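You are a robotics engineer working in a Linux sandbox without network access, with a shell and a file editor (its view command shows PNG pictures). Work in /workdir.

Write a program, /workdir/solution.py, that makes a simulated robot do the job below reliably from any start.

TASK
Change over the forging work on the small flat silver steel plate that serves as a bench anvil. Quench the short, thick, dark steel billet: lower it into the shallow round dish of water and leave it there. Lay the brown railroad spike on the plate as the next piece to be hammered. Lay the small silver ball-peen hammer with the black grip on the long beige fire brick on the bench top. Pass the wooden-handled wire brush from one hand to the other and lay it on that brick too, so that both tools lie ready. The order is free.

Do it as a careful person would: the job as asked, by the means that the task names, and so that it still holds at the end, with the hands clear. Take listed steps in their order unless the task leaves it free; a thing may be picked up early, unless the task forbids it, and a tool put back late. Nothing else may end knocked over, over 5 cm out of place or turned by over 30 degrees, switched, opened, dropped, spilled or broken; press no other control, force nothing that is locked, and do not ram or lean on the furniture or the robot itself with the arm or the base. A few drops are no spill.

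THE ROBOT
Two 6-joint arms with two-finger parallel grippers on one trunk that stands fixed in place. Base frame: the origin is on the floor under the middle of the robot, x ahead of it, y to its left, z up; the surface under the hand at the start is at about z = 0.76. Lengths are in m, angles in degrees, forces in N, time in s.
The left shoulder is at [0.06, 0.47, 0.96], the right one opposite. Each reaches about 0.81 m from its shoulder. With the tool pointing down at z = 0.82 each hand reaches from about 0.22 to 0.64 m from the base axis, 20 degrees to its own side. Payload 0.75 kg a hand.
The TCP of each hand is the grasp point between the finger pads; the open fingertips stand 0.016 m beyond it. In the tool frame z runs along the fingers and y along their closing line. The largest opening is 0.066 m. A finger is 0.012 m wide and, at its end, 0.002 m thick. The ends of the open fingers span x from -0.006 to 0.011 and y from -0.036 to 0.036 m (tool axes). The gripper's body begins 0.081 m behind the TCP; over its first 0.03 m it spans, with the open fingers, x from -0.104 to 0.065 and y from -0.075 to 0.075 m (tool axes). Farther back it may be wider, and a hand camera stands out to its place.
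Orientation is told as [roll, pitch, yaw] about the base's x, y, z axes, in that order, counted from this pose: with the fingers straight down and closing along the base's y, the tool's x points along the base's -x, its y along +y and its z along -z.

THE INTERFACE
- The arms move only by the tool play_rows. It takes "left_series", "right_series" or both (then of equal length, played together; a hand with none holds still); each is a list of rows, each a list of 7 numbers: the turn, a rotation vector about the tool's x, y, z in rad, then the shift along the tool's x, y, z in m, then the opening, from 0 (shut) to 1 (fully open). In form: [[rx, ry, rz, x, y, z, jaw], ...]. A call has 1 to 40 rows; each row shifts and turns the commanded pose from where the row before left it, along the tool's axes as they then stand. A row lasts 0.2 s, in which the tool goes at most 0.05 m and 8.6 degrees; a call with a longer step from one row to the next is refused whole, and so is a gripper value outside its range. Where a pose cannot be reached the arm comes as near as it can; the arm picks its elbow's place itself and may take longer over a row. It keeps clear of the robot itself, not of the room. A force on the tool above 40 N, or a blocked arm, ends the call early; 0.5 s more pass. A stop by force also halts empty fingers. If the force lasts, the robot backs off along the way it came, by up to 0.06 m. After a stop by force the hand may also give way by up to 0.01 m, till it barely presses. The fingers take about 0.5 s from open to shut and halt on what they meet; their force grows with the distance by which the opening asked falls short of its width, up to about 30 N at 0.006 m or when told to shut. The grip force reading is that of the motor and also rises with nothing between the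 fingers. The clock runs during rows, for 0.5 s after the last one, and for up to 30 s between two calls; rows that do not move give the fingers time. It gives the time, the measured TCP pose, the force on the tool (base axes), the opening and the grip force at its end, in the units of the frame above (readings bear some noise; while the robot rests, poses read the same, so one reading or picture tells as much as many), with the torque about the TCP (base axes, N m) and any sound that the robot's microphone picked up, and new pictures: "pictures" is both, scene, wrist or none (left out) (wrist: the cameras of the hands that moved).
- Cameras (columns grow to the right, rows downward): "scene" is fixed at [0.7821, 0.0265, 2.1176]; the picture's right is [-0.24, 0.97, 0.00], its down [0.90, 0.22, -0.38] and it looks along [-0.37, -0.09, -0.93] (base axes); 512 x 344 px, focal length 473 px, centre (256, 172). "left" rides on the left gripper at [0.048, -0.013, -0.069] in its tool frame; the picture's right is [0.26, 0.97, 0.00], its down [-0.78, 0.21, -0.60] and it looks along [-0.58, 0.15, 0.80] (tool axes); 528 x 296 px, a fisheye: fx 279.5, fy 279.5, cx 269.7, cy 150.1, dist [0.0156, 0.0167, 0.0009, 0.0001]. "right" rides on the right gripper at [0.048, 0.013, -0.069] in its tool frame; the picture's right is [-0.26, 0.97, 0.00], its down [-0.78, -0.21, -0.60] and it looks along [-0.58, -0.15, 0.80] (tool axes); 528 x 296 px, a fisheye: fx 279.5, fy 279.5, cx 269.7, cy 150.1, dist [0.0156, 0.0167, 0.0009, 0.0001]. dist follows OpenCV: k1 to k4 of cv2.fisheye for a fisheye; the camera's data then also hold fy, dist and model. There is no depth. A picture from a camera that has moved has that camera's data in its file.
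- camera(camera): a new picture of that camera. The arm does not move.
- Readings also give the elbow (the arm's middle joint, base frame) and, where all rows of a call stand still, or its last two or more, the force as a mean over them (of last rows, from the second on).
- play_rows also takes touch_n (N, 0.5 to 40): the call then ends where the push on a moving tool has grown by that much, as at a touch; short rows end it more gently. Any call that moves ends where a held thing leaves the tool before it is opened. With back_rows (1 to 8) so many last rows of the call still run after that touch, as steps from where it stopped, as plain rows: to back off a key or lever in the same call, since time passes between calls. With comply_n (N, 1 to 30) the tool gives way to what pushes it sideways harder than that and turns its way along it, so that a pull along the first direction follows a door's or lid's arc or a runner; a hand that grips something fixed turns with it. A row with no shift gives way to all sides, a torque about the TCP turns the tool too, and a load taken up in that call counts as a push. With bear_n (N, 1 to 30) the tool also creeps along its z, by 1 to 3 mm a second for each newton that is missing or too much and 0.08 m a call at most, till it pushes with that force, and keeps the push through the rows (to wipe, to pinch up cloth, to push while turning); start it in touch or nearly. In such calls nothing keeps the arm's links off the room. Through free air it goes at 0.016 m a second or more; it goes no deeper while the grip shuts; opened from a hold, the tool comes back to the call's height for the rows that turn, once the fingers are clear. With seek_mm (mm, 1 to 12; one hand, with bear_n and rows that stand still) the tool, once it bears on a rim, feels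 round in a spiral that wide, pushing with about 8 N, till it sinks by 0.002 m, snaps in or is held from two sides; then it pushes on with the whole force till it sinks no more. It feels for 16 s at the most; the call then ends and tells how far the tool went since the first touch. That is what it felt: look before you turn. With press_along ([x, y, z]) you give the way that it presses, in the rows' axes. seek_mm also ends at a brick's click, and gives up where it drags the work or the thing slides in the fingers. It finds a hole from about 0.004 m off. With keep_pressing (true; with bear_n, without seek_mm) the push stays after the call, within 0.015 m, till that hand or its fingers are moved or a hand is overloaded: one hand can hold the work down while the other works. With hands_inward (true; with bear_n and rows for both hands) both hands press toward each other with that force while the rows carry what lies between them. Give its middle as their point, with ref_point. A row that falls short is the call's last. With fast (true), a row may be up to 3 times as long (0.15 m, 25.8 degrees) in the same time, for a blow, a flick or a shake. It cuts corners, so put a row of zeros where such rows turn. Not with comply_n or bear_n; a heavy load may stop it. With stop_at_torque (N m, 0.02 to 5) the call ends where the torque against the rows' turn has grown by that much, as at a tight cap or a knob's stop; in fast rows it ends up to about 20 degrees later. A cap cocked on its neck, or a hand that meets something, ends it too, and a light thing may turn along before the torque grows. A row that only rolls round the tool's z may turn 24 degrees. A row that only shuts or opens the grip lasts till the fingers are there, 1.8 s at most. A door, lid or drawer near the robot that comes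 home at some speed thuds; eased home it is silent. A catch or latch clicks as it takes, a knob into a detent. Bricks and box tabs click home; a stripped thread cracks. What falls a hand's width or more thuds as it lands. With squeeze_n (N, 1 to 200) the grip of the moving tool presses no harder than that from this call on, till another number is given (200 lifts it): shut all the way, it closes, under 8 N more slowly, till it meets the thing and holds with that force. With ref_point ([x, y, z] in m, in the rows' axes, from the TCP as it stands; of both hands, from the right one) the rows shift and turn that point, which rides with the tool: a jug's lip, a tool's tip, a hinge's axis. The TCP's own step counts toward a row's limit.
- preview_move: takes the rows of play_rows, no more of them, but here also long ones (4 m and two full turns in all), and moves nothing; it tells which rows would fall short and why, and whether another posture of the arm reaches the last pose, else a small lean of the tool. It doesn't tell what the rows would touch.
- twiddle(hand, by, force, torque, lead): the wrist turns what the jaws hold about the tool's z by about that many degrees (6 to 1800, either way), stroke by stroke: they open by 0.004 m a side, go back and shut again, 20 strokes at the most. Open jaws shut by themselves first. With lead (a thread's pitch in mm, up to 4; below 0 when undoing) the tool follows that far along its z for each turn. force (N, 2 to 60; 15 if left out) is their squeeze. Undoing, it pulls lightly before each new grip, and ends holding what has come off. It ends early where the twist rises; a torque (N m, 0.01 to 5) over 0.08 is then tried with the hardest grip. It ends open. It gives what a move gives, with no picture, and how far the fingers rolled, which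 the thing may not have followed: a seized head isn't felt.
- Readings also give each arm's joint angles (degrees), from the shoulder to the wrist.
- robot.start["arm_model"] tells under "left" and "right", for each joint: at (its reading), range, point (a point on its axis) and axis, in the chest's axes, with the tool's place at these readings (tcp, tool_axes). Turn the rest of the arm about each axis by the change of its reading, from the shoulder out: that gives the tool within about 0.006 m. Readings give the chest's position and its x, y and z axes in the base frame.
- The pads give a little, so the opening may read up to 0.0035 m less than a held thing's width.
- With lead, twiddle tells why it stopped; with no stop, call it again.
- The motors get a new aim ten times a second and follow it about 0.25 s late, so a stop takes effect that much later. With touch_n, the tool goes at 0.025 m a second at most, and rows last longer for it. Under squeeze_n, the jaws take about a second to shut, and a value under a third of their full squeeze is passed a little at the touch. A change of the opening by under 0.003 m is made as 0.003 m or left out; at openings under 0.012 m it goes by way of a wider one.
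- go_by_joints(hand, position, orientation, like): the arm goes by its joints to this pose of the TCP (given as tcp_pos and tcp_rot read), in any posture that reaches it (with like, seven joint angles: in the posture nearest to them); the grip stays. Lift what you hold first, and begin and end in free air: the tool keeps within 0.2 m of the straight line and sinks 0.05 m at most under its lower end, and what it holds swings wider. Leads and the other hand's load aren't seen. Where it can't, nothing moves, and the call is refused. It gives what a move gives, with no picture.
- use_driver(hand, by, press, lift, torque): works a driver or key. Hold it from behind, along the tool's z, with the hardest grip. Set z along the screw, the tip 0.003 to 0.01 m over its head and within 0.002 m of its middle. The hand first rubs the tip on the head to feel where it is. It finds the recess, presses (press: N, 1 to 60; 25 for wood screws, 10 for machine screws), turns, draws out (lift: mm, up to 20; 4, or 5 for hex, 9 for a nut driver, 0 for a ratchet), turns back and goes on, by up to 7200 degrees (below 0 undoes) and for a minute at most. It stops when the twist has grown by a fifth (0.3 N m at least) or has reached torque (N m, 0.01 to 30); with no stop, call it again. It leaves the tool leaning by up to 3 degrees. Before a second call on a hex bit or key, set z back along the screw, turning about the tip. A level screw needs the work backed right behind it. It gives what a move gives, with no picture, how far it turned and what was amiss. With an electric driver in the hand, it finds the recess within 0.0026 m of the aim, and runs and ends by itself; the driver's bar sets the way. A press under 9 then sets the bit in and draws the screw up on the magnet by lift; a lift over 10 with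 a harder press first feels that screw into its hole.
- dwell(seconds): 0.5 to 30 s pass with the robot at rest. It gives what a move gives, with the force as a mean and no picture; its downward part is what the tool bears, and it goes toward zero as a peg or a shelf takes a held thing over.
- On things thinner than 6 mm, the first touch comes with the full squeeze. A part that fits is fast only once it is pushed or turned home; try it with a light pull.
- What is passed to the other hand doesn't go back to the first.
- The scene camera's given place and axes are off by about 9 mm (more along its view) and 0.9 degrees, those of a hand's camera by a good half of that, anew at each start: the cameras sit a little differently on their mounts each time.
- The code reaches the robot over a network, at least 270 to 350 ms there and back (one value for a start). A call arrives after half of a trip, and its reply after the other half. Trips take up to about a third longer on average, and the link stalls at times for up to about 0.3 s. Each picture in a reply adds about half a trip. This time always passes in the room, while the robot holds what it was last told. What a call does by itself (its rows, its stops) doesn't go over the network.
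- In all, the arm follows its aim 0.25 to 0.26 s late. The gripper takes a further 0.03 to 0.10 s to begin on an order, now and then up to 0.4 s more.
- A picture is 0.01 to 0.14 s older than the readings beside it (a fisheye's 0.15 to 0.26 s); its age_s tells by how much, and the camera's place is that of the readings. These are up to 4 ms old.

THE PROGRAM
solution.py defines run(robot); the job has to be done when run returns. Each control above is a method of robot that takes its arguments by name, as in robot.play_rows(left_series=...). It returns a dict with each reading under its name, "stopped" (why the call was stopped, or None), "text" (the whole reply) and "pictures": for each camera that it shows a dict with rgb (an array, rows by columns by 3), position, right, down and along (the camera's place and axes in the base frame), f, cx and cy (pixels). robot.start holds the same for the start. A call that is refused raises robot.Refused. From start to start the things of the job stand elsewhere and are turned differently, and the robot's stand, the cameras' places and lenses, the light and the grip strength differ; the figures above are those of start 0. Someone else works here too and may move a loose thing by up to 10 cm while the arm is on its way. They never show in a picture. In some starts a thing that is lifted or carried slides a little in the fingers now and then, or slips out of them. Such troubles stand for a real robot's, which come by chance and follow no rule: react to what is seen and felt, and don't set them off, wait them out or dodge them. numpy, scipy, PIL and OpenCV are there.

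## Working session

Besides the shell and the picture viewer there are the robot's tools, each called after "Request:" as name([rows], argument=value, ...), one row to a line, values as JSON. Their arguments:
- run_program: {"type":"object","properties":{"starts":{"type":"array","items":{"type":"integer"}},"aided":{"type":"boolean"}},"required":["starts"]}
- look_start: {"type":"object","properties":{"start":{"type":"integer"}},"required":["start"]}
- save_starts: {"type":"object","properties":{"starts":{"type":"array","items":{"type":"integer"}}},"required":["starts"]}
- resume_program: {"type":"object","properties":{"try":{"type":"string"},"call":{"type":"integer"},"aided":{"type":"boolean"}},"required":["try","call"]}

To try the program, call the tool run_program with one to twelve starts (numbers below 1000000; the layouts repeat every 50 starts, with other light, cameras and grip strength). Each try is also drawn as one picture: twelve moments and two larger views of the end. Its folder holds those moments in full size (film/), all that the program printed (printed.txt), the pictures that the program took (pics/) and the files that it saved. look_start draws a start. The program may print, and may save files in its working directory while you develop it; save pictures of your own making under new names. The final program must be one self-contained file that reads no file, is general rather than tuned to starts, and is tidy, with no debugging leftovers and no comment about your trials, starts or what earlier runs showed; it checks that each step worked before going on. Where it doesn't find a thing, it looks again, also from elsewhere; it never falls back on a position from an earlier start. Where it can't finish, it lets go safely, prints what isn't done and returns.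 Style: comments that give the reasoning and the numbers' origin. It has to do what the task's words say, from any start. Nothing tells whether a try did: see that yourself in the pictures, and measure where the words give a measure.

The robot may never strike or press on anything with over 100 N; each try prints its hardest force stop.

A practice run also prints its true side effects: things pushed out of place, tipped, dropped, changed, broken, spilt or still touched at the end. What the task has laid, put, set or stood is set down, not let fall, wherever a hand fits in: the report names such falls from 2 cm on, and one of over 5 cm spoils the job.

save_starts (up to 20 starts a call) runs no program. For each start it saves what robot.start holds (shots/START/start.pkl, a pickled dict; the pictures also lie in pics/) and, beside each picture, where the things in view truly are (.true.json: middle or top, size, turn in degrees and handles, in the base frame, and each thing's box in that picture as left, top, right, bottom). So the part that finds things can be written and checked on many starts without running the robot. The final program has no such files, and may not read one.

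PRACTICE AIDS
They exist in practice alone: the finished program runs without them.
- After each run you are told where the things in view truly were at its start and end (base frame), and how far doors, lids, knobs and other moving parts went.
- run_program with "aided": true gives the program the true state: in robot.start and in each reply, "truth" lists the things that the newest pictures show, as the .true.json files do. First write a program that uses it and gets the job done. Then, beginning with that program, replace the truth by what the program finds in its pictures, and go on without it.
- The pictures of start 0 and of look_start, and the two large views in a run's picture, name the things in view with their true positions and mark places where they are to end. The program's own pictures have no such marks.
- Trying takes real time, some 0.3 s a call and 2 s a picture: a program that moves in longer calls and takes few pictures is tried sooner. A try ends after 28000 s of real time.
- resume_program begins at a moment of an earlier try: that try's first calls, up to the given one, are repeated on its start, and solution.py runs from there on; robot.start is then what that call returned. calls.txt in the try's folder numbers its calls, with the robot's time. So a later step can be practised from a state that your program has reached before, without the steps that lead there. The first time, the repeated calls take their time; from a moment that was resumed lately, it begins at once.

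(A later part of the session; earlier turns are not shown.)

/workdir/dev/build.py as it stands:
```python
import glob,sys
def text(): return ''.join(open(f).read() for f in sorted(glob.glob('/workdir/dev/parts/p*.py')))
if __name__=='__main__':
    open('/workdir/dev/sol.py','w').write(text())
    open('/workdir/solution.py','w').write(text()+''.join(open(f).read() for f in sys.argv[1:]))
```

Request:
run_program(starts=[127,137,130,105,112,129,123,119,139,138,114,124], aided=true)

```text
start 127: the program ran to its end; ended at 364 s after 161 calls; force stops 0; side effects: none; picture: runs/027_start127/film.png
truly, at the start (base frame, m): steel billet middle [0.47, 0.02, 0.779], turned -90.0 degrees; flux dish middle [0.485, 0.272, 0.781], turned 132.0 degrees; railroad spike middle [0.391, 0.01, 0.768], turned -92.0 degrees; steel plate middle [0.47, 0.02, 0.764], turned -90.0 degrees; ball-peen hammer middle [0.36, -0.294, 0.77], turned -90.0 degrees; large fire brick middle [0.546, -0.178, 0.792], turned -16.0 degrees; wire brush middle [0.307, 0.14, 0.78], turned 100.0 degrees
truly, at the end (base frame, m): flux dish middle [0.492, 0.267, 0.781], turned 131.0 degrees; railroad spike middle [0.481, 0.019, 0.776], turned -90.0 degrees; steel plate middle [0.47, 0.02, 0.764], turned -90.0 degrees; ball-peen hammer middle [0.564, -0.219, 0.833], turned -17.0 degrees; large fire brick middle [0.546, -0.178, 0.792], turned -16.0 degrees; wire brush middle [0.538, -0.142, 0.844], turned -16.0 degrees
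truly, parts that move: right bench drawer slides from 0 (shut) to 330 (open) mm: 0 at the start, 0 to 0 on the way, 0 at the end; wrench jaw slides from -12 (shut) to 30 (open) mm: -0 at the start, -0 to -0 on the way, -0 at the end; wrench nut turns from -1080 (shut) to 2700 (open) degrees: -0 at the start, -0 to -0 on the way, -0 at the end; box jaw tongs rein turns from -7 (shut) to 28 (open) degrees: -0.1 at the start, -0.1 to -0.1 on the way, -0.1 at the end; left bench drawer slides from 0 (shut) to 330 (open) mm: 0 at the start, 0 to 0 on the way, 0 at the end

start 137: the program ran to its end; ended at 384 s after 183 calls; force stops 0; side effects: none; picture: runs/027_start137/film.png
truly, at the start (base frame, m): steel billet middle [0.47, -0.08, 0.779], turned -90.0 degrees; flux dish middle [0.573, 0.156, 0.781], turned -116.0 degrees; railroad spike middle [0.387, -0.101, 0.768], turned -90.0 degrees; steel plate middle [0.47, -0.08, 0.764], turned -90.0 degrees; ball-peen hammer middle [0.36, -0.394, 0.77], turned -90.0 degrees; large fire brick middle [0.588, -0.251, 0.792], turned -19.0 degrees; wire brush middle [0.313, 0.069, 0.78], turned 78.0 degrees; right bench drawer middle [0.428, -0.42, 0.644], slid to 0.0 (shut 0.0, open 0.33)
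truly, at the end (base frame, m): steel billet middle [0.577, 0.151, 0.775], turned -30.0 degrees; flux dish middle [0.578, 0.152, 0.781], turned -117.0 degrees; railroad spike middle [0.477, -0.071, 0.776], turned -84.0 degrees; steel plate middle [0.468, -0.08, 0.764], turned -91.0 degrees; ball-peen hammer middle [0.605, -0.292, 0.833], turned -19.0 degrees; large fire brick middle [0.588, -0.251, 0.792], turned -19.0 degrees; wire brush middle [0.588, -0.217, 0.838], turned -19.0 degrees; steel lid middle [0.355, 0.575, 1.113], turned -90.0 degrees
truly, parts that move: right bench drawer slides from 0 (shut) to 330 (open) mm: 0 at the start, 0 to 0 on the way, 0 at the end; wrench jaw slides from -12 (shut) to 30 (open) mm: -0 at the start, -0 to -0 on the way, -0 at the end; wrench nut turns from -1080 (shut) to 2700 (open) degrees: -0 at the start, -0 to -0 on the way, -0 at the end; box jaw tongs rein turns from -7 (shut) to 28 (open) degrees: -0.1 at the start, -0.1 to -0.1 on the way, -0.1 at the end; left bench drawer slides from 0 (shut) to 330 (open) mm: 0 at the start, 0 to 0 on the way, 0 at the end; forge door turns from 0 (shut) to 100 (open) degrees: 0 at the start, 0 to 0 on the way, 0 at the end
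Trouble: the brush has slipped out of the left hand.

start 130: the program ran to its end; ended at 286 s after 138 calls; force stops 0; side effects: none; picture: runs/027_start130/film.png
truly, at the start (base frame, m): steel billet middle [0.42, -0.08, 0.779], turned -90.0 degrees; flux dish middle [0.399, 0.085, 0.781], turned -14.0 degrees; railroad spike middle [0.337, -0.101, 0.768], turned -90.0 degrees; steel plate middle [0.42, -0.08, 0.764], turned -90.0 degrees; ball-peen hammer middle [0.31, -0.394, 0.77], turned -90.0 degrees; large fire brick middle [0.488, -0.289, 0.792], turned 128.0 degrees; wire brush middle [0.267, 0.15, 0.78], turned 89.0 degrees; left bench drawer middle [0.378, 0.36, 0.644], slid to 0.0 (shut 0.0, open 0.33); pipe wrench middle [0.728, 0.065, 0.773], turned -90.0 degrees; right bench drawer middle [0.378, -0.42, 0.644], slid to 0.0 (shut 0.0, open 0.33)
truly, at the end (base frame, m): steel billet middle [0.4, 0.086, 0.775], turned -120.0 degrees; flux dish middle [0.4, 0.086, 0.781], turned -14.0 degrees; railroad spike middle [0.432, -0.069, 0.776], turned -91.0 degrees; steel plate middle [0.42, -0.08, 0.764], turned -90.0 degrees; ball-peen hammer middle [0.477, -0.329, 0.833], turned -54.0 degrees; large fire brick middle [0.488, -0.289, 0.792], turned 128.0 degrees; wire brush middle [0.524, -0.287, 0.844], turned 120.0 degrees; steel lid middle [0.305, 0.575, 1.113], turned -90.0 degrees; oil quench can middle [0.305, 0.575, 0.93], turned -80.0 degrees
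truly, parts that move: left bench drawer slides from 0 (shut) to 330 (open) mm: 0 at the start, 0 to 0 on the way, 0 at the end; right bench drawer slides from 0 (shut) to 330 (open) mm: 0 at the start, 0 to 0 on the way, 0 at the end; wrench jaw slides from -12 (shut) to 30 (open) mm: -0 at the start, -0 to -0 on the way, -0 at the end; wrench nut turns from -1080 (shut) to 2700 (open) degrees: -0 at the start, -0 to -0 on the way, -0 at the end; box jaw tongs rein turns from -7 (shut) to 28 (open) degrees: -0.1 at the start, -0.1 to -0.1 on the way, -0.1 at the end

start 105: the program ran to its end; ended at 286 s after 136 calls; force stops 0; side effects: none; picture: runs/027_start105/film.png
truly, at the start (base frame, m): steel billet middle [0.42, 0.02, 0.779], turned -90.0 degrees; flux dish middle [0.528, 0.265, 0.781], turned -115.0 degrees; railroad spike middle [0.289, -0.091, 0.768], turned 2.0 degrees; steel plate middle [0.42, 0.02, 0.764], turned -90.0 degrees; ball-peen hammer middle [0.31, -0.294, 0.77], turned -90.0 degrees; large fire brick middle [0.585, -0.213, 0.792], turned -72.0 degrees; wire brush middle [0.286, 0.101, 0.78], turned -81.0 degrees; right bench drawer middle [0.378, -0.32, 0.644], slid to 0.0 (shut 0.0, open 0.33); pipe wrench middle [0.728, 0.165, 0.773], turned -90.0 degrees
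truly, at the end (base frame, m): steel billet middle [0.535, 0.262, 0.775], turned -59.0 degrees; flux dish middle [0.532, 0.261, 0.781], turned -115.0 degrees; railroad spike middle [0.415, 0.022, 0.776], turned 90.0 degrees; steel plate middle [0.42, 0.02, 0.764], turned -90.0 degrees; ball-peen hammer middle [0.566, -0.254, 0.833], turned -73.0 degrees; large fire brick middle [0.585, -0.213, 0.792], turned -72.0 degrees; wire brush middle [0.615, -0.182, 0.844], turned -79.0 degrees
truly, parts that move: right bench drawer slides from 0 (shut) to 330 (open) mm: 0 at the start, 0 to 0 on the way, 0 at the end; wrench jaw slides from -12 (shut) to 30 (open) mm: -0 at the start, -0 to -0 on the way, -0 at the end; wrench nut turns from -1080 (shut) to 2700 (open) degrees: -0 at the start, -0 to -0 on the way, -0 at the end; box jaw tongs rein turns from -7 (shut) to 28 (open) degrees: -0.1 at the start, -0.1 to -0.1 on the way, -0.1 at the end; left bench drawer slides from 0 (shut) to 330 (open) mm: 0 at the start, 0 to 0 on the way, 0 at the end

start 112: the program ran to its end; ended at 293 s after 141 calls; force stops 0; side effects: none; picture: runs/027_start112/film.png
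truly, at the start (base frame, m): steel billet middle [0.42, 0.07, 0.779], turned -90.0 degrees; flux dish middle [0.568, 0.27, 0.781], turned 145.0 degrees; railroad spike middle [0.337, 0.049, 0.768], turned -90.0 degrees; steel plate middle [0.42, 0.07, 0.764], turned -90.0 degrees; ball-peen hammer middle [0.31, -0.244, 0.77], turned -90.0 degrees; large fire brick middle [0.568, -0.246, 0.792], turned -92.0 degrees; wire brush middle [0.316, 0.307, 0.78], turned -40.0 degrees; right bench drawer middle [0.378, -0.27, 0.644], slid to 0.0 (shut 0.0, open 0.33); pipe wrench middle [0.728, 0.215, 0.773], turned -90.0 degrees
truly, at the end (base frame, m): flux dish middle [0.567, 0.269, 0.781], turned 145.0 degrees; railroad spike middle [0.429, 0.072, 0.776], turned -90.0 degrees; steel plate middle [0.42, 0.07, 0.764], turned -90.0 degrees; ball-peen hammer middle [0.538, -0.271, 0.833], turned -93.0 degrees; large fire brick middle [0.568, -0.246, 0.792], turned -92.0 degrees; wire brush middle [0.598, -0.267, 0.844], turned 80.0 degrees
truly, parts that move: right bench drawer slides from 0 (shut) to 330 (open) mm: 0 at the start, 0 to 0 on the way, 0 at the end; wrench jaw slides from -12 (shut) to 30 (open) mm: -0 at the start, -0 to -0 on the way, -0 at the end; wrench nut turns from -1080 (shut) to 2700 (open) degrees: -0 at the start, -0 to -0 on the way, -0 at the end; left bench drawer slides from 0 (shut) to 330 (open) mm: 0 at the start, 0 to 0 on the way, 0 at the end; box jaw tongs rein turns from -7 (shut) to 28 (open) degrees: -0.1 at the start, -0.1 to -0.1 on the way, -0.1 at the end

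start 129: the program ran to its end; ended at 336 s after 165 calls; force stops 0; side effects: none; picture: runs/027_start129/film.png
truly, at the start (base frame, m): steel billet middle [0.42, -0.03, 0.779], turned -90.0 degrees; flux dish middle [0.496, 0.233, 0.781], turned -89.0 degrees; railroad spike middle [0.345, -0.124, 0.768], turned 179.0 degrees; steel plate middle [0.42, -0.03, 0.764], turned -90.0 degrees; ball-peen hammer middle [0.31, -0.344, 0.77], turned -90.0 degrees; large fire brick middle [0.558, -0.284, 0.792], turned -13.0 degrees; wire brush middle [0.303, 0.178, 0.78], turned 123.0 degrees
truly, at the end (base frame, m): steel billet middle [0.502, 0.226, 0.775], turned -60.0 degrees; flux dish middle [0.501, 0.227, 0.781], turned -89.0 degrees; railroad spike middle [0.431, -0.021, 0.776], turned -90.0 degrees; steel plate middle [0.42, -0.03, 0.764], turned -90.0 degrees; ball-peen hammer middle [0.538, -0.242, 0.833], turned 167.0 degrees; large fire brick middle [0.558, -0.284, 0.792], turned -13.0 degrees; wire brush middle [0.574, -0.318, 0.844], turned 167.0 degrees
truly, parts that move: right bench drawer slides from 0 (shut) to 330 (open) mm: 0 at the start, 0 to 0 on the way, 0 at the end; wrench jaw slides from -12 (shut) to 30 (open) mm: -0 at the start, -0 to -0 on the way, -0 at the end; wrench nut turns from -1080 (shut) to 2700 (open) degrees: -0 at the start, -0 to -0 on the way, -0 at the end; box jaw tongs rein turns from -7 (shut) to 28 (open) degrees: -0.1 at the start, -0.1 to -0.1 on the way, -0.1 at the end; left bench drawer slides from 0 (shut) to 330 (open) mm: 0 at the start, 0 to 0 on the way, 0 at the end; forge door turns from 0 (shut) to 100 (open) degrees: 0 at the start, 0 to 0 on the way, 0 at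 the end; igniter button slides from 0 (shut) to 8 (open) mm: -0 at the start, -0 to -0 on the way, -0 at the end

start 123: the program ran to its end; ended at 341 s after 168 calls; force stops 0; side effects: none; picture: runs/027_start123/film.png
truly, at the start (base frame, m): steel billet middle [0.47, -0.08, 0.779], turned -90.0 degrees; flux dish middle [0.582, 0.094, 0.781], turned -102.0 degrees; railroad spike middle [0.387, -0.101, 0.768], turned -90.0 degrees; steel plate middle [0.47, -0.08, 0.764], turned -90.0 degrees; ball-peen hammer middle [0.36, -0.394, 0.77], turned -90.0 degrees; large fire brick middle [0.595, -0.303, 0.792], turned 35.0 degrees; wire brush middle [0.313, 0.082, 0.78], turned -87.0 degrees; right bench drawer middle [0.428, -0.42, 0.644], slid to 0.0 (shut 0.0, open 0.33)
truly, at the end (base frame, m): steel billet middle [0.585, 0.095, 0.775], turned -46.0 degrees; flux dish middle [0.584, 0.094, 0.781], turned -103.0 degrees; railroad spike middle [0.48, -0.073, 0.776], turned -90.0 degrees; steel plate middle [0.47, -0.08, 0.764], turned -90.0 degrees; ball-peen hammer middle [0.558, -0.286, 0.833], turned -146.0 degrees; large fire brick middle [0.595, -0.303, 0.792], turned 35.0 degrees; wire brush middle [0.639, -0.312, 0.844], turned -146.0 degrees; steel lid middle [0.355, 0.575, 1.113], turned -90.0 degrees
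truly, parts that move: right bench drawer slides from 0 (shut) to 330 (open) mm: 0 at the start, 0 to 0 on the way, 0 at the end; wrench jaw slides from -12 (shut) to 30 (open) mm: -0 at the start, -0 to -0 on the way, -0 at the end; wrench nut turns from -1080 (shut) to 2700 (open) degrees: -0 at the start, -0 to -0 on the way, -0 at the end; box jaw tongs rein turns from -7 (shut) to 28 (open) degrees: -0.1 at the start, -0.1 to -0.1 on the way, -0.1 at the end; left bench drawer slides from 0 (shut) to 330 (open) mm: 0 at the start, 0 to 0 on the way, 0 at the end

start 119: the program ran to its end; ended at 338 s after 164 calls; force stops 0; side effects: none; picture: runs/027_start119/film.png
truly, at the start (base frame, m): steel billet middle [0.42, -0.03, 0.779], turned -90.0 degrees; flux dish middle [0.59, 0.129, 0.781], turned -180.0 degrees; railroad spike middle [0.317, -0.134, 0.768], turned -2.0 degrees; steel plate middle [0.42, -0.03, 0.764], turned -90.0 degrees; ball-peen hammer middle [0.31, -0.344, 0.77], turned -90.0 degrees; large fire brick middle [0.567, -0.216, 0.792], turned 80.0 degrees; wire brush middle [0.27, 0.1, 0.78], turned -90.0 degrees; right bench drawer middle [0.378, -0.37, 0.644], slid to 0.0 (shut 0.0, open 0.33); hand file middle [0.715, -0.378, 0.769], turned -91.0 degrees; wrench jaw middle [0.738, -0.068, 0.777], slid to -0.0 (shut -0.012, open 0.03)
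truly, at the end (base frame, m): steel billet middle [0.591, 0.13, 0.775], turned -30.0 degrees; flux dish middle [0.592, 0.128, 0.781], turned -180.0 degrees; railroad spike middle [0.415, -0.031, 0.776], turned 90.0 degrees; steel plate middle [0.419, -0.03, 0.764], turned -90.0 degrees; ball-peen hammer middle [0.529, -0.237, 0.833], turned -100.0 degrees; large fire brick middle [0.567, -0.216, 0.792], turned 80.0 degrees; wire brush middle [0.605, -0.198, 0.844], turned -101.0 degrees
truly, parts that move: right bench drawer slides from 0 (shut) to 330 (open) mm: 0 at the start, 0 to 0 on the way, 0 at the end; wrench jaw slides from -12 (shut) to 30 (open) mm: -0 at the start, -0 to -0 on the way, -0 at the end; wrench nut turns from -1080 (shut) to 2700 (open) degrees: -0 at the start, -0 to -0 on the way, -0 at the end; box jaw tongs rein turns from -7 (shut) to 28 (open) degrees: -0.1 at the start, -0.1 to -0.1 on the way, -0.1 at the end; left bench drawer slides from 0 (shut) to 330 (open) mm: 0 at the start, 0 to 0 on the way, 0 at the end

start 139: the program ran to its end; ended at 317 s after 154 calls; force stops 0; side effects: none; picture: runs/027_start139/film.png
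truly, at the start (base frame, m): steel billet middle [0.42, -0.03, 0.779], turned -90.0 degrees; flux dish middle [0.494, 0.227, 0.781], turned -99.0 degrees; railroad spike middle [0.31, -0.105, 0.768], turned -72.0 degrees; steel plate middle [0.42, -0.03, 0.764], turned -90.0 degrees; ball-peen hammer middle [0.31, -0.344, 0.77], turned -90.0 degrees; large fire brick middle [0.517, -0.19, 0.792], turned 178.0 degrees; wire brush middle [0.319, 0.183, 0.78], turned 86.0 degrees; right bench drawer middle [0.378, -0.37, 0.644], slid to 0.0 (shut 0.0, open 0.33); hand file middle [0.715, -0.378, 0.769], turned -91.0 degrees; wrench jaw middle [0.738, -0.068, 0.777], slid to -0.0 (shut -0.012, open 0.03)
truly, at the end (base frame, m): steel billet middle [0.498, 0.228, 0.775], turned -59.0 degrees; flux dish middle [0.495, 0.226, 0.781], turned -99.0 degrees; railroad spike middle [0.43, -0.022, 0.776], turned -90.0 degrees; steel plate middle [0.42, -0.03, 0.764], turned -90.0 degrees; ball-peen hammer middle [0.494, -0.152, 0.833], turned 178.0 degrees; large fire brick middle [0.517, -0.19, 0.792], turned 178.0 degrees; wire brush middle [0.499, -0.219, 0.844], turned -2.0 degrees
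truly, parts that move: right bench drawer slides from 0 (shut) to 330 (open) mm: 0 at the start, 0 to 0 on the way, 0 at the end; wrench jaw slides from -12 (shut) to 30 (open) mm: -0 at the start, -0 to -0 on the way, -0 at the end; wrench nut turns from -1080 (shut) to 2700 (open) degrees: -0 at the start, -0 to -0 on the way, -0 at the end; box jaw tongs rein turns from -7 (shut) to 28 (open) degrees: -0.1 at the start, -0.1 to -0.1 on the way, -0.1 at the end; left bench drawer slides from 0 (shut) to 330 (open) mm: 0 at the start, 0 to 0 on the way, 0 at the end; forge door turns from 0 (shut) to 100 (open) degrees: 0 at the start, 0 to 0 on the way, 0 at the end; igniter button slides from 0 (shut) to 8 (open) mm: -0 at the start, -0 to -0 on the way, -0 at the end

start 138: the program ran to its end; ended at 299 s after 141 calls; force stops 0; side effects: none; picture: runs/027_start138/film.png
truly, at the start (base frame, m): steel billet middle [0.42, 0.07, 0.779], turned -90.0 degrees; flux dish middle [0.406, 0.375, 0.781], turned 22.0 degrees; railroad spike middle [0.338, 0.085, 0.768], turned -87.0 degrees; steel plate middle [0.42, 0.07, 0.764], turned -90.0 degrees; ball-peen hammer middle [0.31, -0.244, 0.77], turned -90.0 degrees; large fire brick middle [0.453, -0.281, 0.792], turned 81.0 degrees; wire brush middle [0.254, 0.272, 0.78], turned 85.0 degrees; right bench drawer middle [0.378, -0.27, 0.644], slid to 0.0 (shut 0.0, open 0.33); wrench jaw middle [0.738, 0.032, 0.777], slid to -0.0 (shut -0.012, open 0.03)
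truly, at the end (base frame, m): flux dish middle [0.404, 0.372, 0.781], turned 22.0 degrees; railroad spike middle [0.432, 0.069, 0.776], turned -90.0 degrees; steel plate middle [0.42, 0.07, 0.764], turned -90.0 degrees; ball-peen hammer middle [0.417, -0.307, 0.833], turned -100.0 degrees; large fire brick middle [0.453, -0.281, 0.792], turned 81.0 degrees; wire brush middle [0.487, -0.296, 0.844], turned 73.0 degrees
truly, parts that move: right bench drawer slides from 0 (shut) to 330 (open) mm: 0 at the start, 0 to 0 on the way, 0 at the end; wrench jaw slides from -12 (shut) to 30 (open) mm: -0 at the start, -0 to -0 on the way, -0 at the end; wrench nut turns from -1080 (shut) to 2700 (open) degrees: -0 at the start, -0 to -0 on the way, -0 at the end; left bench drawer slides from 0 (shut) to 330 (open) mm: 0 at the start, 0 to 0 on the way, 0 at the end; grinding wheel turns from 0 (shut) to 360 (open) degrees: 0 at the start, 0 to 0 on the way, 0 at the end; box jaw tongs rein turns from -7 (shut) to 28 (open) degrees: -0.1 at the start, -0.1 to -0.1 on the way, -0.1 at the end; igniter button slides from 0 (shut) to 8 (open) mm: -0 at the start, -0 to -0 on the way, -0 at the end; forge door turns from 0 (shut) to 100 (open) degrees: 0 at the start, 0 to 0 on the way, 0 at the end

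start 114: the program ran to its end; ended at 270 s after 133 calls; force stops 0; side effects: none; picture: runs/027_start114/film.png
truly, at the start (base frame, m): steel billet middle [0.42, 0.02, 0.779], turned -90.0 degrees; flux dish middle [0.542, 0.074, 0.781], turned -88.0 degrees; railroad spike middle [0.337, -0.001, 0.768], turned -90.0 degrees; steel plate middle [0.42, 0.02, 0.764], turned -90.0 degrees; ball-peen hammer middle [0.31, -0.294, 0.77], turned -90.0 degrees; large fire brick middle [0.553, -0.191, 0.792], turned -87.0 degrees; wire brush middle [0.361, 0.241, 0.78], turned 57.0 degrees; right bench drawer middle [0.378, -0.32, 0.644], slid to 0.0 (shut 0.0, open 0.33)
truly, at the end (base frame, m): flux dish middle [0.542, 0.074, 0.781], turned -88.0 degrees; railroad spike middle [0.43, 0.021, 0.776], turned -90.0 degrees; steel plate middle [0.42, 0.02, 0.764], turned -90.0 degrees; ball-peen hammer middle [0.525, -0.22, 0.833], turned -88.0 degrees; large fire brick middle [0.553, -0.191, 0.792], turned -87.0 degrees; wire brush middle [0.586, -0.208, 0.844], turned 85.0 degrees
truly, parts that move: right bench drawer slides from 0 (shut) to 330 (open) mm: 0 at the start, 0 to 0 on the way, 0 at the end; wrench jaw slides from -12 (shut) to 30 (open) mm: -0 at the start, -0 to -0 on the way, -0 at the end; wrench nut turns from -1080 (shut) to 2700 (open) degrees: -0 at the start, -0 to -0 on the way, -0 at the end; box jaw tongs rein turns from -7 (shut) to 28 (open) degrees: -0.1 at the start, -0.1 to -0.1 on the way, -0.1 at the end; left bench drawer slides from 0 (shut) to 330 (open) mm: 0 at the start, 0 to 0 on the way, 0 at the end; igniter button slides from 0 (shut) to 8 (open) mm: -0 at the start, -0 to -0 on the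 way, -0 at the end

start 124: the program ran to its end; ended at 260 s after 126 calls; force stops 0; side effects: none; picture: runs/027_start124/film.png
truly, at the start (base frame, m): steel billet middle [0.42, 0.07, 0.779], turned -90.0 degrees; flux dish middle [0.428, 0.371, 0.781], turned 30.0 degrees; railroad spike middle [0.292, -0.011, 0.768], turned -37.0 degrees; steel plate middle [0.42, 0.07, 0.764], turned -90.0 degrees; ball-peen hammer middle [0.31, -0.244, 0.77], turned -90.0 degrees; large fire brick middle [0.521, -0.277, 0.792], turned -147.0 degrees; wire brush middle [0.299, 0.271, 0.78], turned 90.0 degrees; right bench drawer middle [0.378, -0.27, 0.644], slid to 0.0 (shut 0.0, open 0.33)
truly, at the end (base frame, m): flux dish middle [0.431, 0.37, 0.781], turned 30.0 degrees; railroad spike middle [0.434, 0.068, 0.776], turned -89.0 degrees; steel plate middle [0.42, 0.07, 0.764], turned -90.0 degrees; ball-peen hammer middle [0.481, -0.264, 0.833], turned -148.0 degrees; large fire brick middle [0.521, -0.277, 0.792], turned -147.0 degrees; wire brush middle [0.529, -0.311, 0.844], turned 33.0 degrees
truly, parts that move: right bench drawer slides from 0 (shut) to 330 (open) mm: 0 at the start, 0 to 0 on the way, 0 at the end; wrench jaw slides from -12 (shut) to 30 (open) mm: -0 at the start, -0 to -0 on the way, -0 at the end; wrench nut turns from -1080 (shut) to 2700 (open) degrees: -0 at the start, -0 to -0 on the way, -0 at the end; left bench drawer slides from 0 (shut) to 330 (open) mm: 0 at the start, 0 to 0 on the way, 0 at the end; grinder switch turns from -22 (shut) to 22 (open) degrees: -22 at the start, -22 to -22 on the way, -22 at the end; box jaw tongs rein turns from -7 (shut) to 28 (open) degrees: -0.1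 at the start, -0.1 to -0.1 on the way, -0.1 at the end; igniter button slides from 0 (shut) to 8 (open) mm: -0 at the start, -0 to -0 on the way, -0 at the end; forge door turns from 0 (shut) to 100 (open) degrees: 0 at the start, 0 to 0 on the way, 0 at the end
```

```bash
cd /workdir/dev && python3 build.py && python3 lint.py; wc -l /workdir/solution.py; grep -n -i -E "debug|pickle|open\(|truth|trace" /workdir/solution.py | head -20
```

```text
unused layer 464
unused layer 467
local unused sweep layer
1622 lines
["# A pose is (x, y, z, yaw, pitch, roll) in m and rad. A thing's x axis runs from its tail to its", "# head, and its origin lies on whatever it rests on. A hand's origin is its TCP, its z axis runs up", "# An outline runs counter-clockwise round a level face. It is looked for in the picture's", 'def run(self):', 'def run(robot):', 'Job(robot).run()']
1621 /workdir/solution.py
```

```bash
cd /workdir && sed -n 1,420p solution.py
```

```text
"""Change over the forging work: billet into the dish, spike onto the plate, hammer and brush onto the brick.

The job is a loop: look at the bench, do the next open step, and look again, till all four things are
seen in place. A thing that was moved or has slipped is thus simply found and taken anew.

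- `sweep` finds a thing's outline in the pictures, and `EdgeFit` sharpens its place.
- `Map` holds those places together with the errors of the arms' readings and of the cameras.
- `Arm` takes the soft arms to true poses, notices a lost load, and feels when a load rests.
- `Cell` keeps track of which things are known, and checks them against new pictures.
- `Planner` chooses grips and places by reach, clearance and the load on the shoulder.
- `Job` takes, passes on and sets down, and checks each step before it goes on.
"""
from collections import namedtuple
from contextlib import suppress
from copy import copy
from itertools import product

import cv2
import numpy as np
from scipy.spatial.transform import Rotation

HANDS = ("left", "right")
BENCH_Z = 0.76      # bench top, from the robot's description
BENCH_X = 0.22      # the nearest that its front edge comes, measured in pictures
FULL_OPEN = 0.066   # largest opening of the jaws
MM, DEG = 1e-3, np.pi / 180
UP = np.array([0.0, 0.0, 1.0])


class Trouble(Exception):
    """A step didn't work; the job looks at the bench again and goes on from what it finds."""


# ------------------------------------------------------------------ geometry
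#
# A pose is (x, y, z, yaw, pitch, roll) in m and rad. A thing's x axis runs from its tail to its
# head, and its origin lies on whatever it rests on. A hand's origin is its TCP, its z axis runs up
# the fingers and its x axis is the way its camera faces; pitch swings the fingers that way.

TOOL = np.array([-1, 1, -1])  # the robot's tool axes are a hand's axes with these signs


def turn(rotvec):
    return Rotation.from_rotvec(rotvec).as_matrix()


def turn_between(a, b):
    """Rotation vector, in base axes, that takes the axes a to the axes b."""
    return Rotation.from_matrix(b @ a.T).as_rotvec()


def wrap(angle, period=2 * np.pi):
    return (angle + period / 2) % period - period / 2


def axes_of(pose):
    return Rotation.from_euler("ZYX", pose[..., 3:] * [1, -1, 1]).as_matrix()


def pose_of(position, axes):
    return np.r_[position, Rotation.from_matrix(axes).as_euler("ZYX") * [1, -1, 1]]


def pose_at(x=0, y=0, z=0, yaw=0, pitch=0, roll=0):
    return np.array([x, y, z, yaw, pitch, roll], float)


def to_base(pose, points):
    return points @ axes_of(pose).T + pose[:3]


def to_local(pose, points):
    return (points - pose[:3]) @ axes_of(pose)


def compose(pose, local):
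    """The pose that is `local` as seen from `pose`."""
    return pose_of(to_base(pose, local[:3]), axes_of(pose) @ axes_of(local))


def relative(pose, other):
    """The pose `other` as seen from `pose`."""
    return pose_of(to_local(pose, other[:3]), axes_of(pose).T @ axes_of(other))


def read_pose(reply, hand):
    """TCP and tool axes as the robot reads them."""
    axes = Rotation.from_euler("xyz", reply[hand + "_tcp_rot"], degrees=True).as_matrix()
    return np.array(reply[hand + "_tcp_pos"]), axes * TOOL


class Chain:
    """Kinematics of one arm, from the model that the robot gives of itself."""

    def __init__(self, start, hand):
        model = start["arm_model"][hand]
        origin = np.array(start["chest position"])
        self.hand = hand
        self.joints = [i for i, (low, high) in enumerate(model["range"]) if high > low]
        self.home = np.radians(model["at"])[self.joints]
        self.low, self.high = np.radians(model["range"])[self.joints].T
        self.points = np.array(model["point"])[self.joints] + origin
        self.axes = np.array(model["axis"])[self.joints]
        self.axes /= np.linalg.norm(self.axes, axis=1, keepdims=True)
        self.tcp = np.array(model["tcp"]) + origin
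        self.tool = Rotation.from_matrix(np.array(model["tool_axes"]).T).as_matrix()
        self.shoulder, elbow, wrist = self.points[[1, 2, 4]]
        self.reach = np.linalg.norm(elbow - self.shoulder) + np.linalg.norm(wrist - elbow)
        self.hand_length = np.linalg.norm(self.tcp - wrist)

    def read(self, reply):
        return np.radians(reply[self.hand + "_joint angles"])[self.joints]

    def forward(self, q):
        """TCP, tool axes, and a point on and the direction of each joint's axis."""
        rot, shift, points, axes = np.eye(3), np.zeros(3), [], []
        for step, point, axis in zip(turn(self.axes * (q - self.home)[:, None]), self.points, self.axes):
            points.append(rot @ point + shift)
            axes.append(rot @ axis)
            shift = shift + rot @ (point - step @ point)
            rot = rot @ step
        return rot @ self.tcp + shift, rot @ self.tool, np.array(points), np.array(axes)

    def link_balls(self, q):
        """The upper arm and the forearm as balls (x, y, z, radius)."""
        shoulder, elbow, wrist = self.forward(q)[2][[1, 2, 4]]
        points = np.vstack([np.linspace(shoulder, elbow, 10), np.linspace(elbow, wrist, 10)])
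        return np.c_[points, np.full(len(points), 0.05)]

    def moment(self, q, load):
        """How hard the arm and a load (kg) weigh on the shoulder; the arm's own masses are estimates."""
        tcp, _, points, _ = self.forward(q)
        radii = np.linalg.norm((np.vstack([points[[2, 4]], tcp]) - self.shoulder)[:, :2], axis=1)
        return 9.81 * radii @ (0.93, 0.87, 0.4 + load)

    def bearing(self, point):
        """Direction of a point from the shoulder."""
        return np.arctan2(point[1] - self.shoulder[1], point[0] - self.shoulder[0])

    def inverse(self, tcp, tool):
        """Joint angles of the usual, elbow-up posture for a pose; None if there are none."""
        wrist = tcp - self.hand_length * tool[:, 2]
        if np.linalg.norm(wrist - self.shoulder) > self.reach:
            return None
        # Waist and wrist roll are turned to about the right place, Newton's method does the rest.
        q = self.home.copy()
        swing = wrap(self.bearing(wrist) - self.bearing(self.points[4]))
        q[0] += swing * np.sign(self.axes[0, 2])
        q[5] += turn_between(turn(UP * swing) @ self.tool, tool)[2] * np.sign(self.axes[5, 2])
        for _ in range(20):
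            at, axes, points, directions = self.forward(q)
            miss = np.r_[tcp - at, turn_between(axes, tool)]
            if np.linalg.norm(miss) < 1e-4:
                return wrap(q)
            slope = np.c_[np.cross(directions, at - points), directions].T
            step = np.linalg.lstsq(slope, miss, rcond=1e-3)[0]
            q = q + step * min(1, 0.5 / np.abs(step).max())
        return None

    def path(self, start, end, step):
        """Hand poses from start to end, about `step` apart.

        The wrist swings round the shoulder, so all of the way is within reach if both ends are,
        and the hand turns the way round that keeps its roll joint off the stops.
        """
        def polar(pose):
            wrist = to_base(pose, UP * self.hand_length)
            bearing = self.bearing(wrist)
            radius = np.linalg.norm((wrist - self.shoulder)[:2])
            return np.array([bearing, radius, wrist[2], wrap(pose[3] - bearing), *pose[4:]])

        a, b = polar(start), polar(end)
        # A turn of 1 rad moves the far parts of the hand and its load by about 0.25 m.
        length = np.linalg.norm((b - a) * [max(a[1], b[1]), 1, 1, 0.25, 0.25, 0.25])
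        poses = np.linspace(a, b, int(length / step) + 2)[1:]
        # Stop short of the stretched-out arm, where the joints would race.
        farthest = np.sqrt((0.975 * self.reach) ** 2 - (poses[:, 2] - self.shoulder[2]) ** 2)
        bearing, radius = poses[:, 0].copy(), np.minimum(poses[:, 1], farthest)
        poses[:, :2] = self.shoulder[:2] + radius[:, None] * np.c_[np.cos(bearing), np.sin(bearing)]
        poses[:, 3] += bearing
        poses[:, :3] -= self.hand_length * axes_of(poses)[:, :, 2]
        return poses


# The hand as balls (x, y, z, radius in mm; one side, the other is its mirror image). A finger's y
# counts from its pad. The body: hand camera, finger rail, the block opposite the camera, wrist.
FINGER_BALLS = np.array([(-8, 1, -13, 2), (2, 1, -13, 2), (-8, 4, 0, 5), (3, 4, 0, 5), (-11, 9, 15, 7),
                         (8, 9, 15, 7), (-18, 14, 35, 10), (18, 14, 35, 10), (0, 12, 55, 20)]) * MM
BODY_BALLS = np.array([(-54, 13, 78, 13), (0, 15, 85, 33), (0, 50, 85, 33), (90, 5, 113, 33), (50, 0, 120, 20),
                       (0, 0, 140, 45), (0, 0, 190, 45)]) * MM


def hand_balls(pose, opening):
    half = np.vstack([FINGER_BALLS + [0, opening / 2, 0, 0], BODY_BALLS])
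    balls = np.vstack([half, half * [1, -1, 1, 1]])
    return np.c_[to_base(pose, balls[:, :3]), balls[:, 3]]


# -------------------------------------------------------------------- things
#
# The things' outlines (mm) and colours were measured in close-ups, their masses reckoned from their
# sizes. Colours are (lightness, red - blue, green - grey) in log units, relative to the bench.

LIGHT, WARM = 0, 1
WOOD, RUST, CLAY = (0.1, 0.23, 0.02), (-0.07, 0.26, -0.035), (0.27, 0.16, 0.03)
STEEL, DARK_STEEL, RUBBER = (0.1, -0.04, 0.01), (-0.14, -0.09, -0.02), (-0.33, 0, 0)
BRIGHT, ENAMEL = (0.28, -0.03, 0), (-0.22, -0.04, 0)
SPECKLED = (np.nan,) * 3  # bristles have no one colour and no sharp edge

# An outline runs counter-clockwise round a level face. It is looked for in the picture's
# `channel`; `sign` is 1 where the face stands out from its surroundings in that channel, and 0
# where that depends on the background and on how the shadows fall.
Outline = namedtuple("Outline", "points normals colour channel sign")


def outline(corners, z, colour, channel, sign, closed=True):
    """Points every 4 mm along a polygon at the height z, with their outward normals."""
    corners = np.array([(*corner, z) for corner in corners], float)
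    points, normals = [], []
    for a, b in zip(corners, np.roll(corners, -1, axis=0) if closed else corners[1:]):
        length = np.linalg.norm(b - a)
        count = max(1, round(length / (4 if length > 40 else 2.5)))  # short edges fix the ends: more weight
        points += [a + (b - a) * (i + 0.5) / count for i in range(count)]
        normals += [np.cross(b - a, UP) / length] * count
    return Outline(np.array(points) * MM, np.array(normals), np.array(colour, np.float32), channel, sign)


def box(length, width):
    return [(-length / 2, -width / 2), (length / 2, -width / 2), (length / 2, width / 2), (-length / 2, width / 2)]


def circle(radius):
    return [(radius * np.cos(a), radius * np.sin(a)) for a in np.arange(72) * 5 * DEG]


def mirrored(corners):
    return [(x, -y) for x, y in corners[::-1]]


def both_sides(half):
    """A polygon that is symmetric about its long axis, from its left half listed head to tail."""
    return mirrored(half) + half


SPIKE = [(-80, 0), (-56, -8), (68.5, -8), (68.5, -11.5), (80.5, -9.5), (79.5, 24.5), (68.5, 25.5), (68.5, 8), (-56, 8)]
BRUSH = both_sides([(133, 4), (128, 12), (119, 15.5), (10, 15.5), (-17, 10.5), (-121, 12.5), (-131, 10.5), (-136, 4)])
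BRUSH_BELLY = [(4, 26), (5, 0), (125, 0), (126, 26)]
BRUSH_FLANK = [(-136, 9), (-131, 4.5), (128, 4.5), (133, 9), (133, 15), (128, 19.5), (-131, 19.5), (-136, 15)]
BRISTLES = [(4, 4), (4, -20), (125, -20), (125, 4)]
BRISTLE_TIPS = [(4, 13), (4, -13), (125, -13), (125, 13)]
HAMMER_STEEL = [(-5, -7.5), (105, -8), (106, -16), (109, -20), (107, -27), (115, -33), (123, -27), (120, -19),
                (125, -11), (125, 10), (120, 27), (123, 32), (123, 59), (106, 59), (106, 32), (109, 27), (105, 10),
                (-5, 8.5)]
HAMMER_GRIP = [(-5, 13.5), (-120, 15.5), (-126, 11), (-126, -9), (-120, -13.5), (-5, -11.5)]


class Shape:
    """One way a thing can lie; lengths are given in mm.

    period: the turn after which it looks the same; top: its height; mass: in kg;
    balance: x of its centre of mass; width: across where it is gripped; tips: how high above its
    foot the fingertips belong; belly: (x, height) along its underside.
    """

    def __init__(self, outlines, period, top, mass=0, balance=0, width=0, tips=0, belly=((0, 0),)):
        self.outlines, self.period, self.mass, self.belly = outlines, period * DEG, mass, np.transpose(belly) * MM
        self.top, self.balance, self.width, self.tips = np.array([top, balance, width, tips]) * MM
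        self.points = np.vstack([o.points for o in outlines])
        self.normals = np.vstack([o.normals for o in outlines])
        self.radius = np.linalg.norm(self.points[:, :2], axis=1).max()

    def fits(self, opening):
        """Whether shut jaws read right for this thing: less where the pads give or it has rolled over."""
        return -8 * MM < opening - self.width < 4 * MM

    def outside(self, pose, points):
        """How far points are, seen from above, outside the thing at a pose; negative inside."""
        local = to_local(pose, points)[:, :2]
        if not self.period:
            return np.linalg.norm(local, axis=1) - self.radius
        offsets = local[:, None] - self.points[:, :2]
        distances = np.linalg.norm(offsets, axis=-1)
        nearest, each = distances.argmin(1), np.arange(len(points))
        return distances[each, nearest] * np.sign((offsets[each, nearest] * self.normals[nearest, :2]).sum(1))

    def surface(self, pose, points):
        """Height of the thing over the bench at points seen from above; its outermost 2 mm don't count."""
        depth = -self.outside(pose, points)
        top = self.top if self.period else np.interp(depth, (5 * MM, 15 * MM), (self.top, FLOORS["dish"]))
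        return np.where(depth > 2 * MM, pose[2] + top - BENCH_Z, 0)

    def centre(self, pose):
        """The point under the centre of mass."""
        return to_base(pose, np.array([self.balance, 0, 0]))

    def footprint(self, pose):
        """Points (as balls of no size) round the thing's underside."""
        points = to_base(pose, self.points[::3] * [1, 1, 0])
        return np.c_[points, np.zeros(len(points))]

    def body(self, pose):
        """Balls that cover the thing with 4 mm to spare."""
        inside = (self.points - 7 * MM * self.normals) * [1, 1, 0]
        points = np.vstack([inside + UP * z for z in (7 * MM, self.top - 7 * MM)])
        return np.c_[to_base(pose, points), np.full(len(points), 11 * MM)]


def spike(corners):
    return Shape([outline(corners, 15, RUST, WARM, 1)], 360, 16, mass=0.31, balance=10, width=16, tips=2.5)


def hammer(steel, grip):
    outlines = [outline(steel, 14.5, STEEL, LIGHT, 0), outline(grip, 14, RUBBER, LIGHT, 0, closed=False)]
    return Shape(outlines, 360, 24, mass=0.35, balance=54, width=21, tips=3.5)


def brush(wood, z, bristles=None, **measures):
    outlines = [outline(wood, z, WOOD, WARM, 1)] + ([outline(bristles, 25, SPECKLED, WARM, 0)] if bristles else [])
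    return Shape(outlines, 360, mass=0.1, balance=37, **measures)


# For each thing its usual way of lying, then those in which it may land after a slip.
SHAPES = {
    "brick": [Shape([outline(box(228.5, 115), 63, CLAY, WARM, 1)], 180, 64)],
    # The dish alone is round and hollow; its outlines are the water's edge and the rim.
    "dish": [Shape([outline(circle(47.6), 11.5, BRIGHT, LIGHT, 1), outline(circle(67.7), 39, ENAMEL, LIGHT, 0)],
                   0, 41)],
    "plate": [Shape([outline(box(110, 70), 8, BRIGHT, LIGHT, 1)], 180, 8)],
    "hammer": [hammer(HAMMER_STEEL, HAMMER_GRIP), hammer(mirrored(HAMMER_STEEL), mirrored(HAMMER_GRIP))],
    # On its bristles, with the wood 26 to 40 mm up; on its back; on either side.
    "brush": [brush(BRUSH, 33, top=40, width=30, tips=18, belly=BRUSH_BELLY),
              brush(BRUSH, 8, BRISTLE_TIPS, top=40, width=30, tips=5),
              brush(BRUSH_FLANK, 25, BRISTLES, top=31, width=40, tips=6),
              brush(mirrored(BRUSH_FLANK), 25, mirrored(BRISTLES), top=31, width=40, tips=6)],
    "spike": [spike(SPIKE), spike(mirrored(SPIKE))],
    "billet": [Shape([outline(box(90, 28), 22, DARK_STEEL, WARM, 0)], 180, 22, mass=0.435, width=28, tips=3)],
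}
GOALS = {"hammer": "brick", "brush": "brick", "billet": "dish", "spike": "plate"}
FLOORS = {"bench": 0, "dish": 4 * MM, "plate": 8 * MM, "brick": 64 * MM}  # where a load comes to lie


# ------------------------------------------------------------------ pictures

def sample(image, pixels):
    """Bilinear values of an image at an array of pixel positions; 0 outside it."""
    flat = pixels.reshape(-1, 2).astype(np.float32)
    padded = np.vstack([flat, np.zeros((-len(flat) % 512, 2), np.float32)]).reshape(-1, 512, 2)
    values = cv2.remap(image, padded, None, cv2.INTER_LINEAR)
    return values.reshape(-1, *image.shape[2:])[:len(flat)].reshape(*pixels.shape[:-1], *image.shape[2:])


def slopes(image, blur):
    """Gradient (d/dcolumn, d/drow), scaled so that a sharp step of height h reads about h."""
    smooth = cv2.GaussianBlur(image, (0, 0), blur)
    scale = 2.5 * np.hypot(blur, 0.8) / 8
    return np.dstack([cv2.Sobel(smooth, -1, 1, 0, scale=scale), cv2.Sobel(smooth, -1, 0, 1, scale=scale)])


def edge_votes(slope, normals, sign):
    """From -1 to 1: how well the gradients agree with an edge that has these outward normals.

    Steps well over 0.12 (12 % in brightness) all count alike, so that a hard shadow edge
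    doesn't outweigh the fainter true edge beside it, while stains count for little.
    """
    across = slope[..., 0] * normals[..., 0] + slope[..., 1] * normals[..., 1]
    along = slope[..., 0] * normals[..., 1] - slope[..., 1] * normals[..., 0]
    power = across ** 2 + along ** 2 + 0.12 ** 2
    return np.where(sign, -across * np.abs(across), across ** 2 - along ** 2) / power


class View:
    """One picture, its lens, and which of its pixels show the bench rather than the robot."""

    def __init__(self, picture):
        self.picture = picture
        self.position = np.array(picture["position"], float)
        self.axes = Rotation.from_matrix(np.array([picture[k] for k in ("right", "down", "along")]).T).as_matrix()
        # Logarithms make the steps at edges independent of exposure and colour cast.
        red, green, blue = np.moveaxis(np.log(picture["rgb"].astype(np.float32) + 12), -1, 0)
        light = (red + green + blue) / 3
        self.channels = [light, light + 1.7 * (red - blue)]
        # Bristles vary in all directions at once, over twice as much as plain edges and shadows do.
        self.specks = np.sqrt(np.abs(cv2.cornerMinEigenVal(light, 5))) / (0.04 if "dist" in picture else 0.085)
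        self.colours = np.dstack([light, red - blue, green - (red + blue) / 2])
        self.clear = np.zeros(light.shape, np.float32)
        self.clear[3:-3, 3:-3] = 1

    def project(self, points, position, axes):
        """Pixels of base-frame points; position and axes may be stacks of camera poses."""
        lens = self.picture
        x, y, z = np.moveaxis((points - position[..., None, :]) @ axes, -1, 0)
        if "dist" in lens:
            radius = np.hypot(x, y) + 1e-9
            angle = np.arctan2(radius, z)
            scale = angle * np.polyval([*lens["dist"][::-1], 1], angle ** 2) / radius
        else:
            scale = 1 / np.maximum(z, 1e-3)
        return np.stack([lens["cx"] + lens["f"] * x * scale, lens["cy"] + lens.get("fy", lens["f"]) * y * scale], -1)

    def project_edges(self, points, tangents, position, axes):
        """Pixels of edge points, and the unit normals there (outward, for faces seen from above)."""
        pixels = self.project(points, position, axes)
        ahead = self.project(points + tangents * MM, position, axes) - pixels
        ahead /= np.linalg.norm(ahead, axis=-1, keepdims=True) + 1e-9
        return pixels, np.stack([-ahead[..., 1], ahead[..., 0]], -1)

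    def hide_polygon(self, pixels):
        polygon = [np.clip(pixels, -4000, 4000).astype(np.int32)]
        cv2.fillPoly(self.clear, polygon, 0)
        cv2.polylines(self.clear, polygon, True, 0, 8)

    def hide_balls(self, balls):
        centres = self.project(balls[:, :3], self.position, self.axes)
        sines = np.minimum(balls[:, 3] / np.linalg.norm(balls[:, :3] - self.position, axis=1), 1)
        for (column, row), radius in zip(centres, self.picture["f"] * np.arcsin(sines)):
            cv2.circle(self.clear, (round(column), round(row)), int(radius) + 1, 0, -1)

    def without(self, points):
        """A copy in which the edges through these points don't count."""
        view = copy(self)
```

Request:
run_program(starts=[203,217])

```text
start 203: the program ran to its end; ended at 654 s after 227 calls; force stops 0; side effects: brush on the floor; brush was dropped, not set down; wire brush was let fall 70 cm into its place; picture: runs/028_start203/film.png
truly, at the start (base frame, m): steel billet middle [0.42, 0.07, 0.779], turned -90.0 degrees; flux dish middle [0.485, 0.315, 0.781], turned -179.0 degrees; railroad spike middle [0.321, 0.059, 0.768], turned 91.0 degrees; steel plate middle [0.42, 0.07, 0.764], turned -90.0 degrees; ball-peen hammer middle [0.31, -0.244, 0.77], turned -90.0 degrees; large fire brick middle [0.52, -0.283, 0.792], turned -66.0 degrees; wire brush middle [0.27, 0.2, 0.78], turned -90.0 degrees; right bench drawer middle [0.378, -0.27, 0.644], slid to 0.0 (shut 0.0, open 0.33); pipe wrench middle [0.728, 0.215, 0.773], turned -90.0 degrees; steel lid middle [0.305, 0.725, 1.113], turned -90.0 degrees; oil quench can middle [0.305, 0.725, 0.93], turned -80.0 degrees
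truly, at the end (base frame, m): flux dish middle [0.488, 0.313, 0.781], turned -180.0 degrees; railroad spike middle [0.415, 0.061, 0.776], turned 90.0 degrees; steel plate middle [0.42, 0.07, 0.764], turned -90.0 degrees; ball-peen hammer middle [0.505, -0.322, 0.833], turned -67.0 degrees; large fire brick middle [0.52, -0.283, 0.792], turned -66.0 degrees
truly, parts that move: right bench drawer slides from 0 (shut) to 330 (open) mm: 0 at the start, 0 to 0 on the way, 0 at the end; wrench jaw slides from -12 (shut) to 30 (open) mm: -0 at the start, -0 to -0 on the way, -0 at the end; wrench nut turns from -1080 (shut) to 2700 (open) degrees: -0 at the start, -0 to -0 on the way, -0 at the end; left bench drawer slides from 0 (shut) to 330 (open) mm: 0 at the start, 0 to 0 on the way, 0 at the end; box jaw tongs rein turns from -7 (shut) to 28 (open) degrees: -0.1 at the start, -0.1 to -0.1 on the way, -0.1 at the end; forge door turns from 0 (shut) to 100 (open) degrees: 0 at the start, 0 to 0 on the way, 0 at the end; igniter button slides from 0 (shut) to 8 (open) mm: -0 at the start, -0 to -0 on the way, -0 at the end; grinder switch turns from -22 (shut) to 22 (open) degrees: -22 at the start, -22 to -22 on the way, -22 at the end
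Trouble: the brush has slipped out of the left hand.
Trouble: the brush has slipped out of the left hand.
Trouble: the brush isn't to be seen.
Trouble: the brush isn't to be seen.
Trouble: the brush isn't to be seen.
Trouble: the brush isn't to be seen.
Trouble: the brush isn't to be seen.
Not done: the brush isn't seen to lie on the brick.

start 217: the program ran to its end; ended at 375 s after 171 calls; force stops 0; side effects: none; picture: runs/028_start217/film.png
truly, at the start (base frame, m): steel billet middle [0.42, -0.03, 0.779], turned -90.0 degrees; flux dish middle [0.515, 0.14, 0.781], turned -111.0 degrees; railroad spike middle [0.288, -0.13, 0.768], turned 32.0 degrees; steel plate middle [0.42, -0.03, 0.764], turned -90.0 degrees; ball-peen hammer middle [0.31, -0.344, 0.77], turned -90.0 degrees; large fire brick middle [0.514, -0.314, 0.792], turned 9.0 degrees; wire brush middle [0.265, 0.183, 0.78], turned 84.0 degrees
truly, at the end (base frame, m): steel billet middle [0.518, 0.138, 0.775], turned -60.0 degrees; flux dish middle [0.517, 0.138, 0.781], turned -111.0 degrees; railroad spike middle [0.418, -0.029, 0.776], turned 90.0 degrees; steel plate middle [0.42, -0.03, 0.764], turned -90.0 degrees; ball-peen hammer middle [0.484, -0.284, 0.833], turned -172.0 degrees; large fire brick middle [0.514, -0.314, 0.792], turned 9.0 degrees; wire brush middle [0.505, -0.347, 0.844], turned 8.0 degrees
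truly, parts that move: right bench drawer slides from 0 (shut) to 330 (open) mm: 0 at the start, 0 to 0 on the way, 0 at the end; wrench jaw slides from -12 (shut) to 30 (open) mm: -0 at the start, -0 to -0 on the way, -0 at the end; wrench nut turns from -1080 (shut) to 2700 (open) degrees: -0 at the start, -0 to -0 on the way, -0 at the end; box jaw tongs rein turns from -7 (shut) to 28 (open) degrees: -0.1 at the start, -0.1 to -0.1 on the way, -0.1 at the end; left bench drawer slides from 0 (shut) to 330 (open) mm: 0 at the start, 0 to 0 on the way, 0 at the end
```

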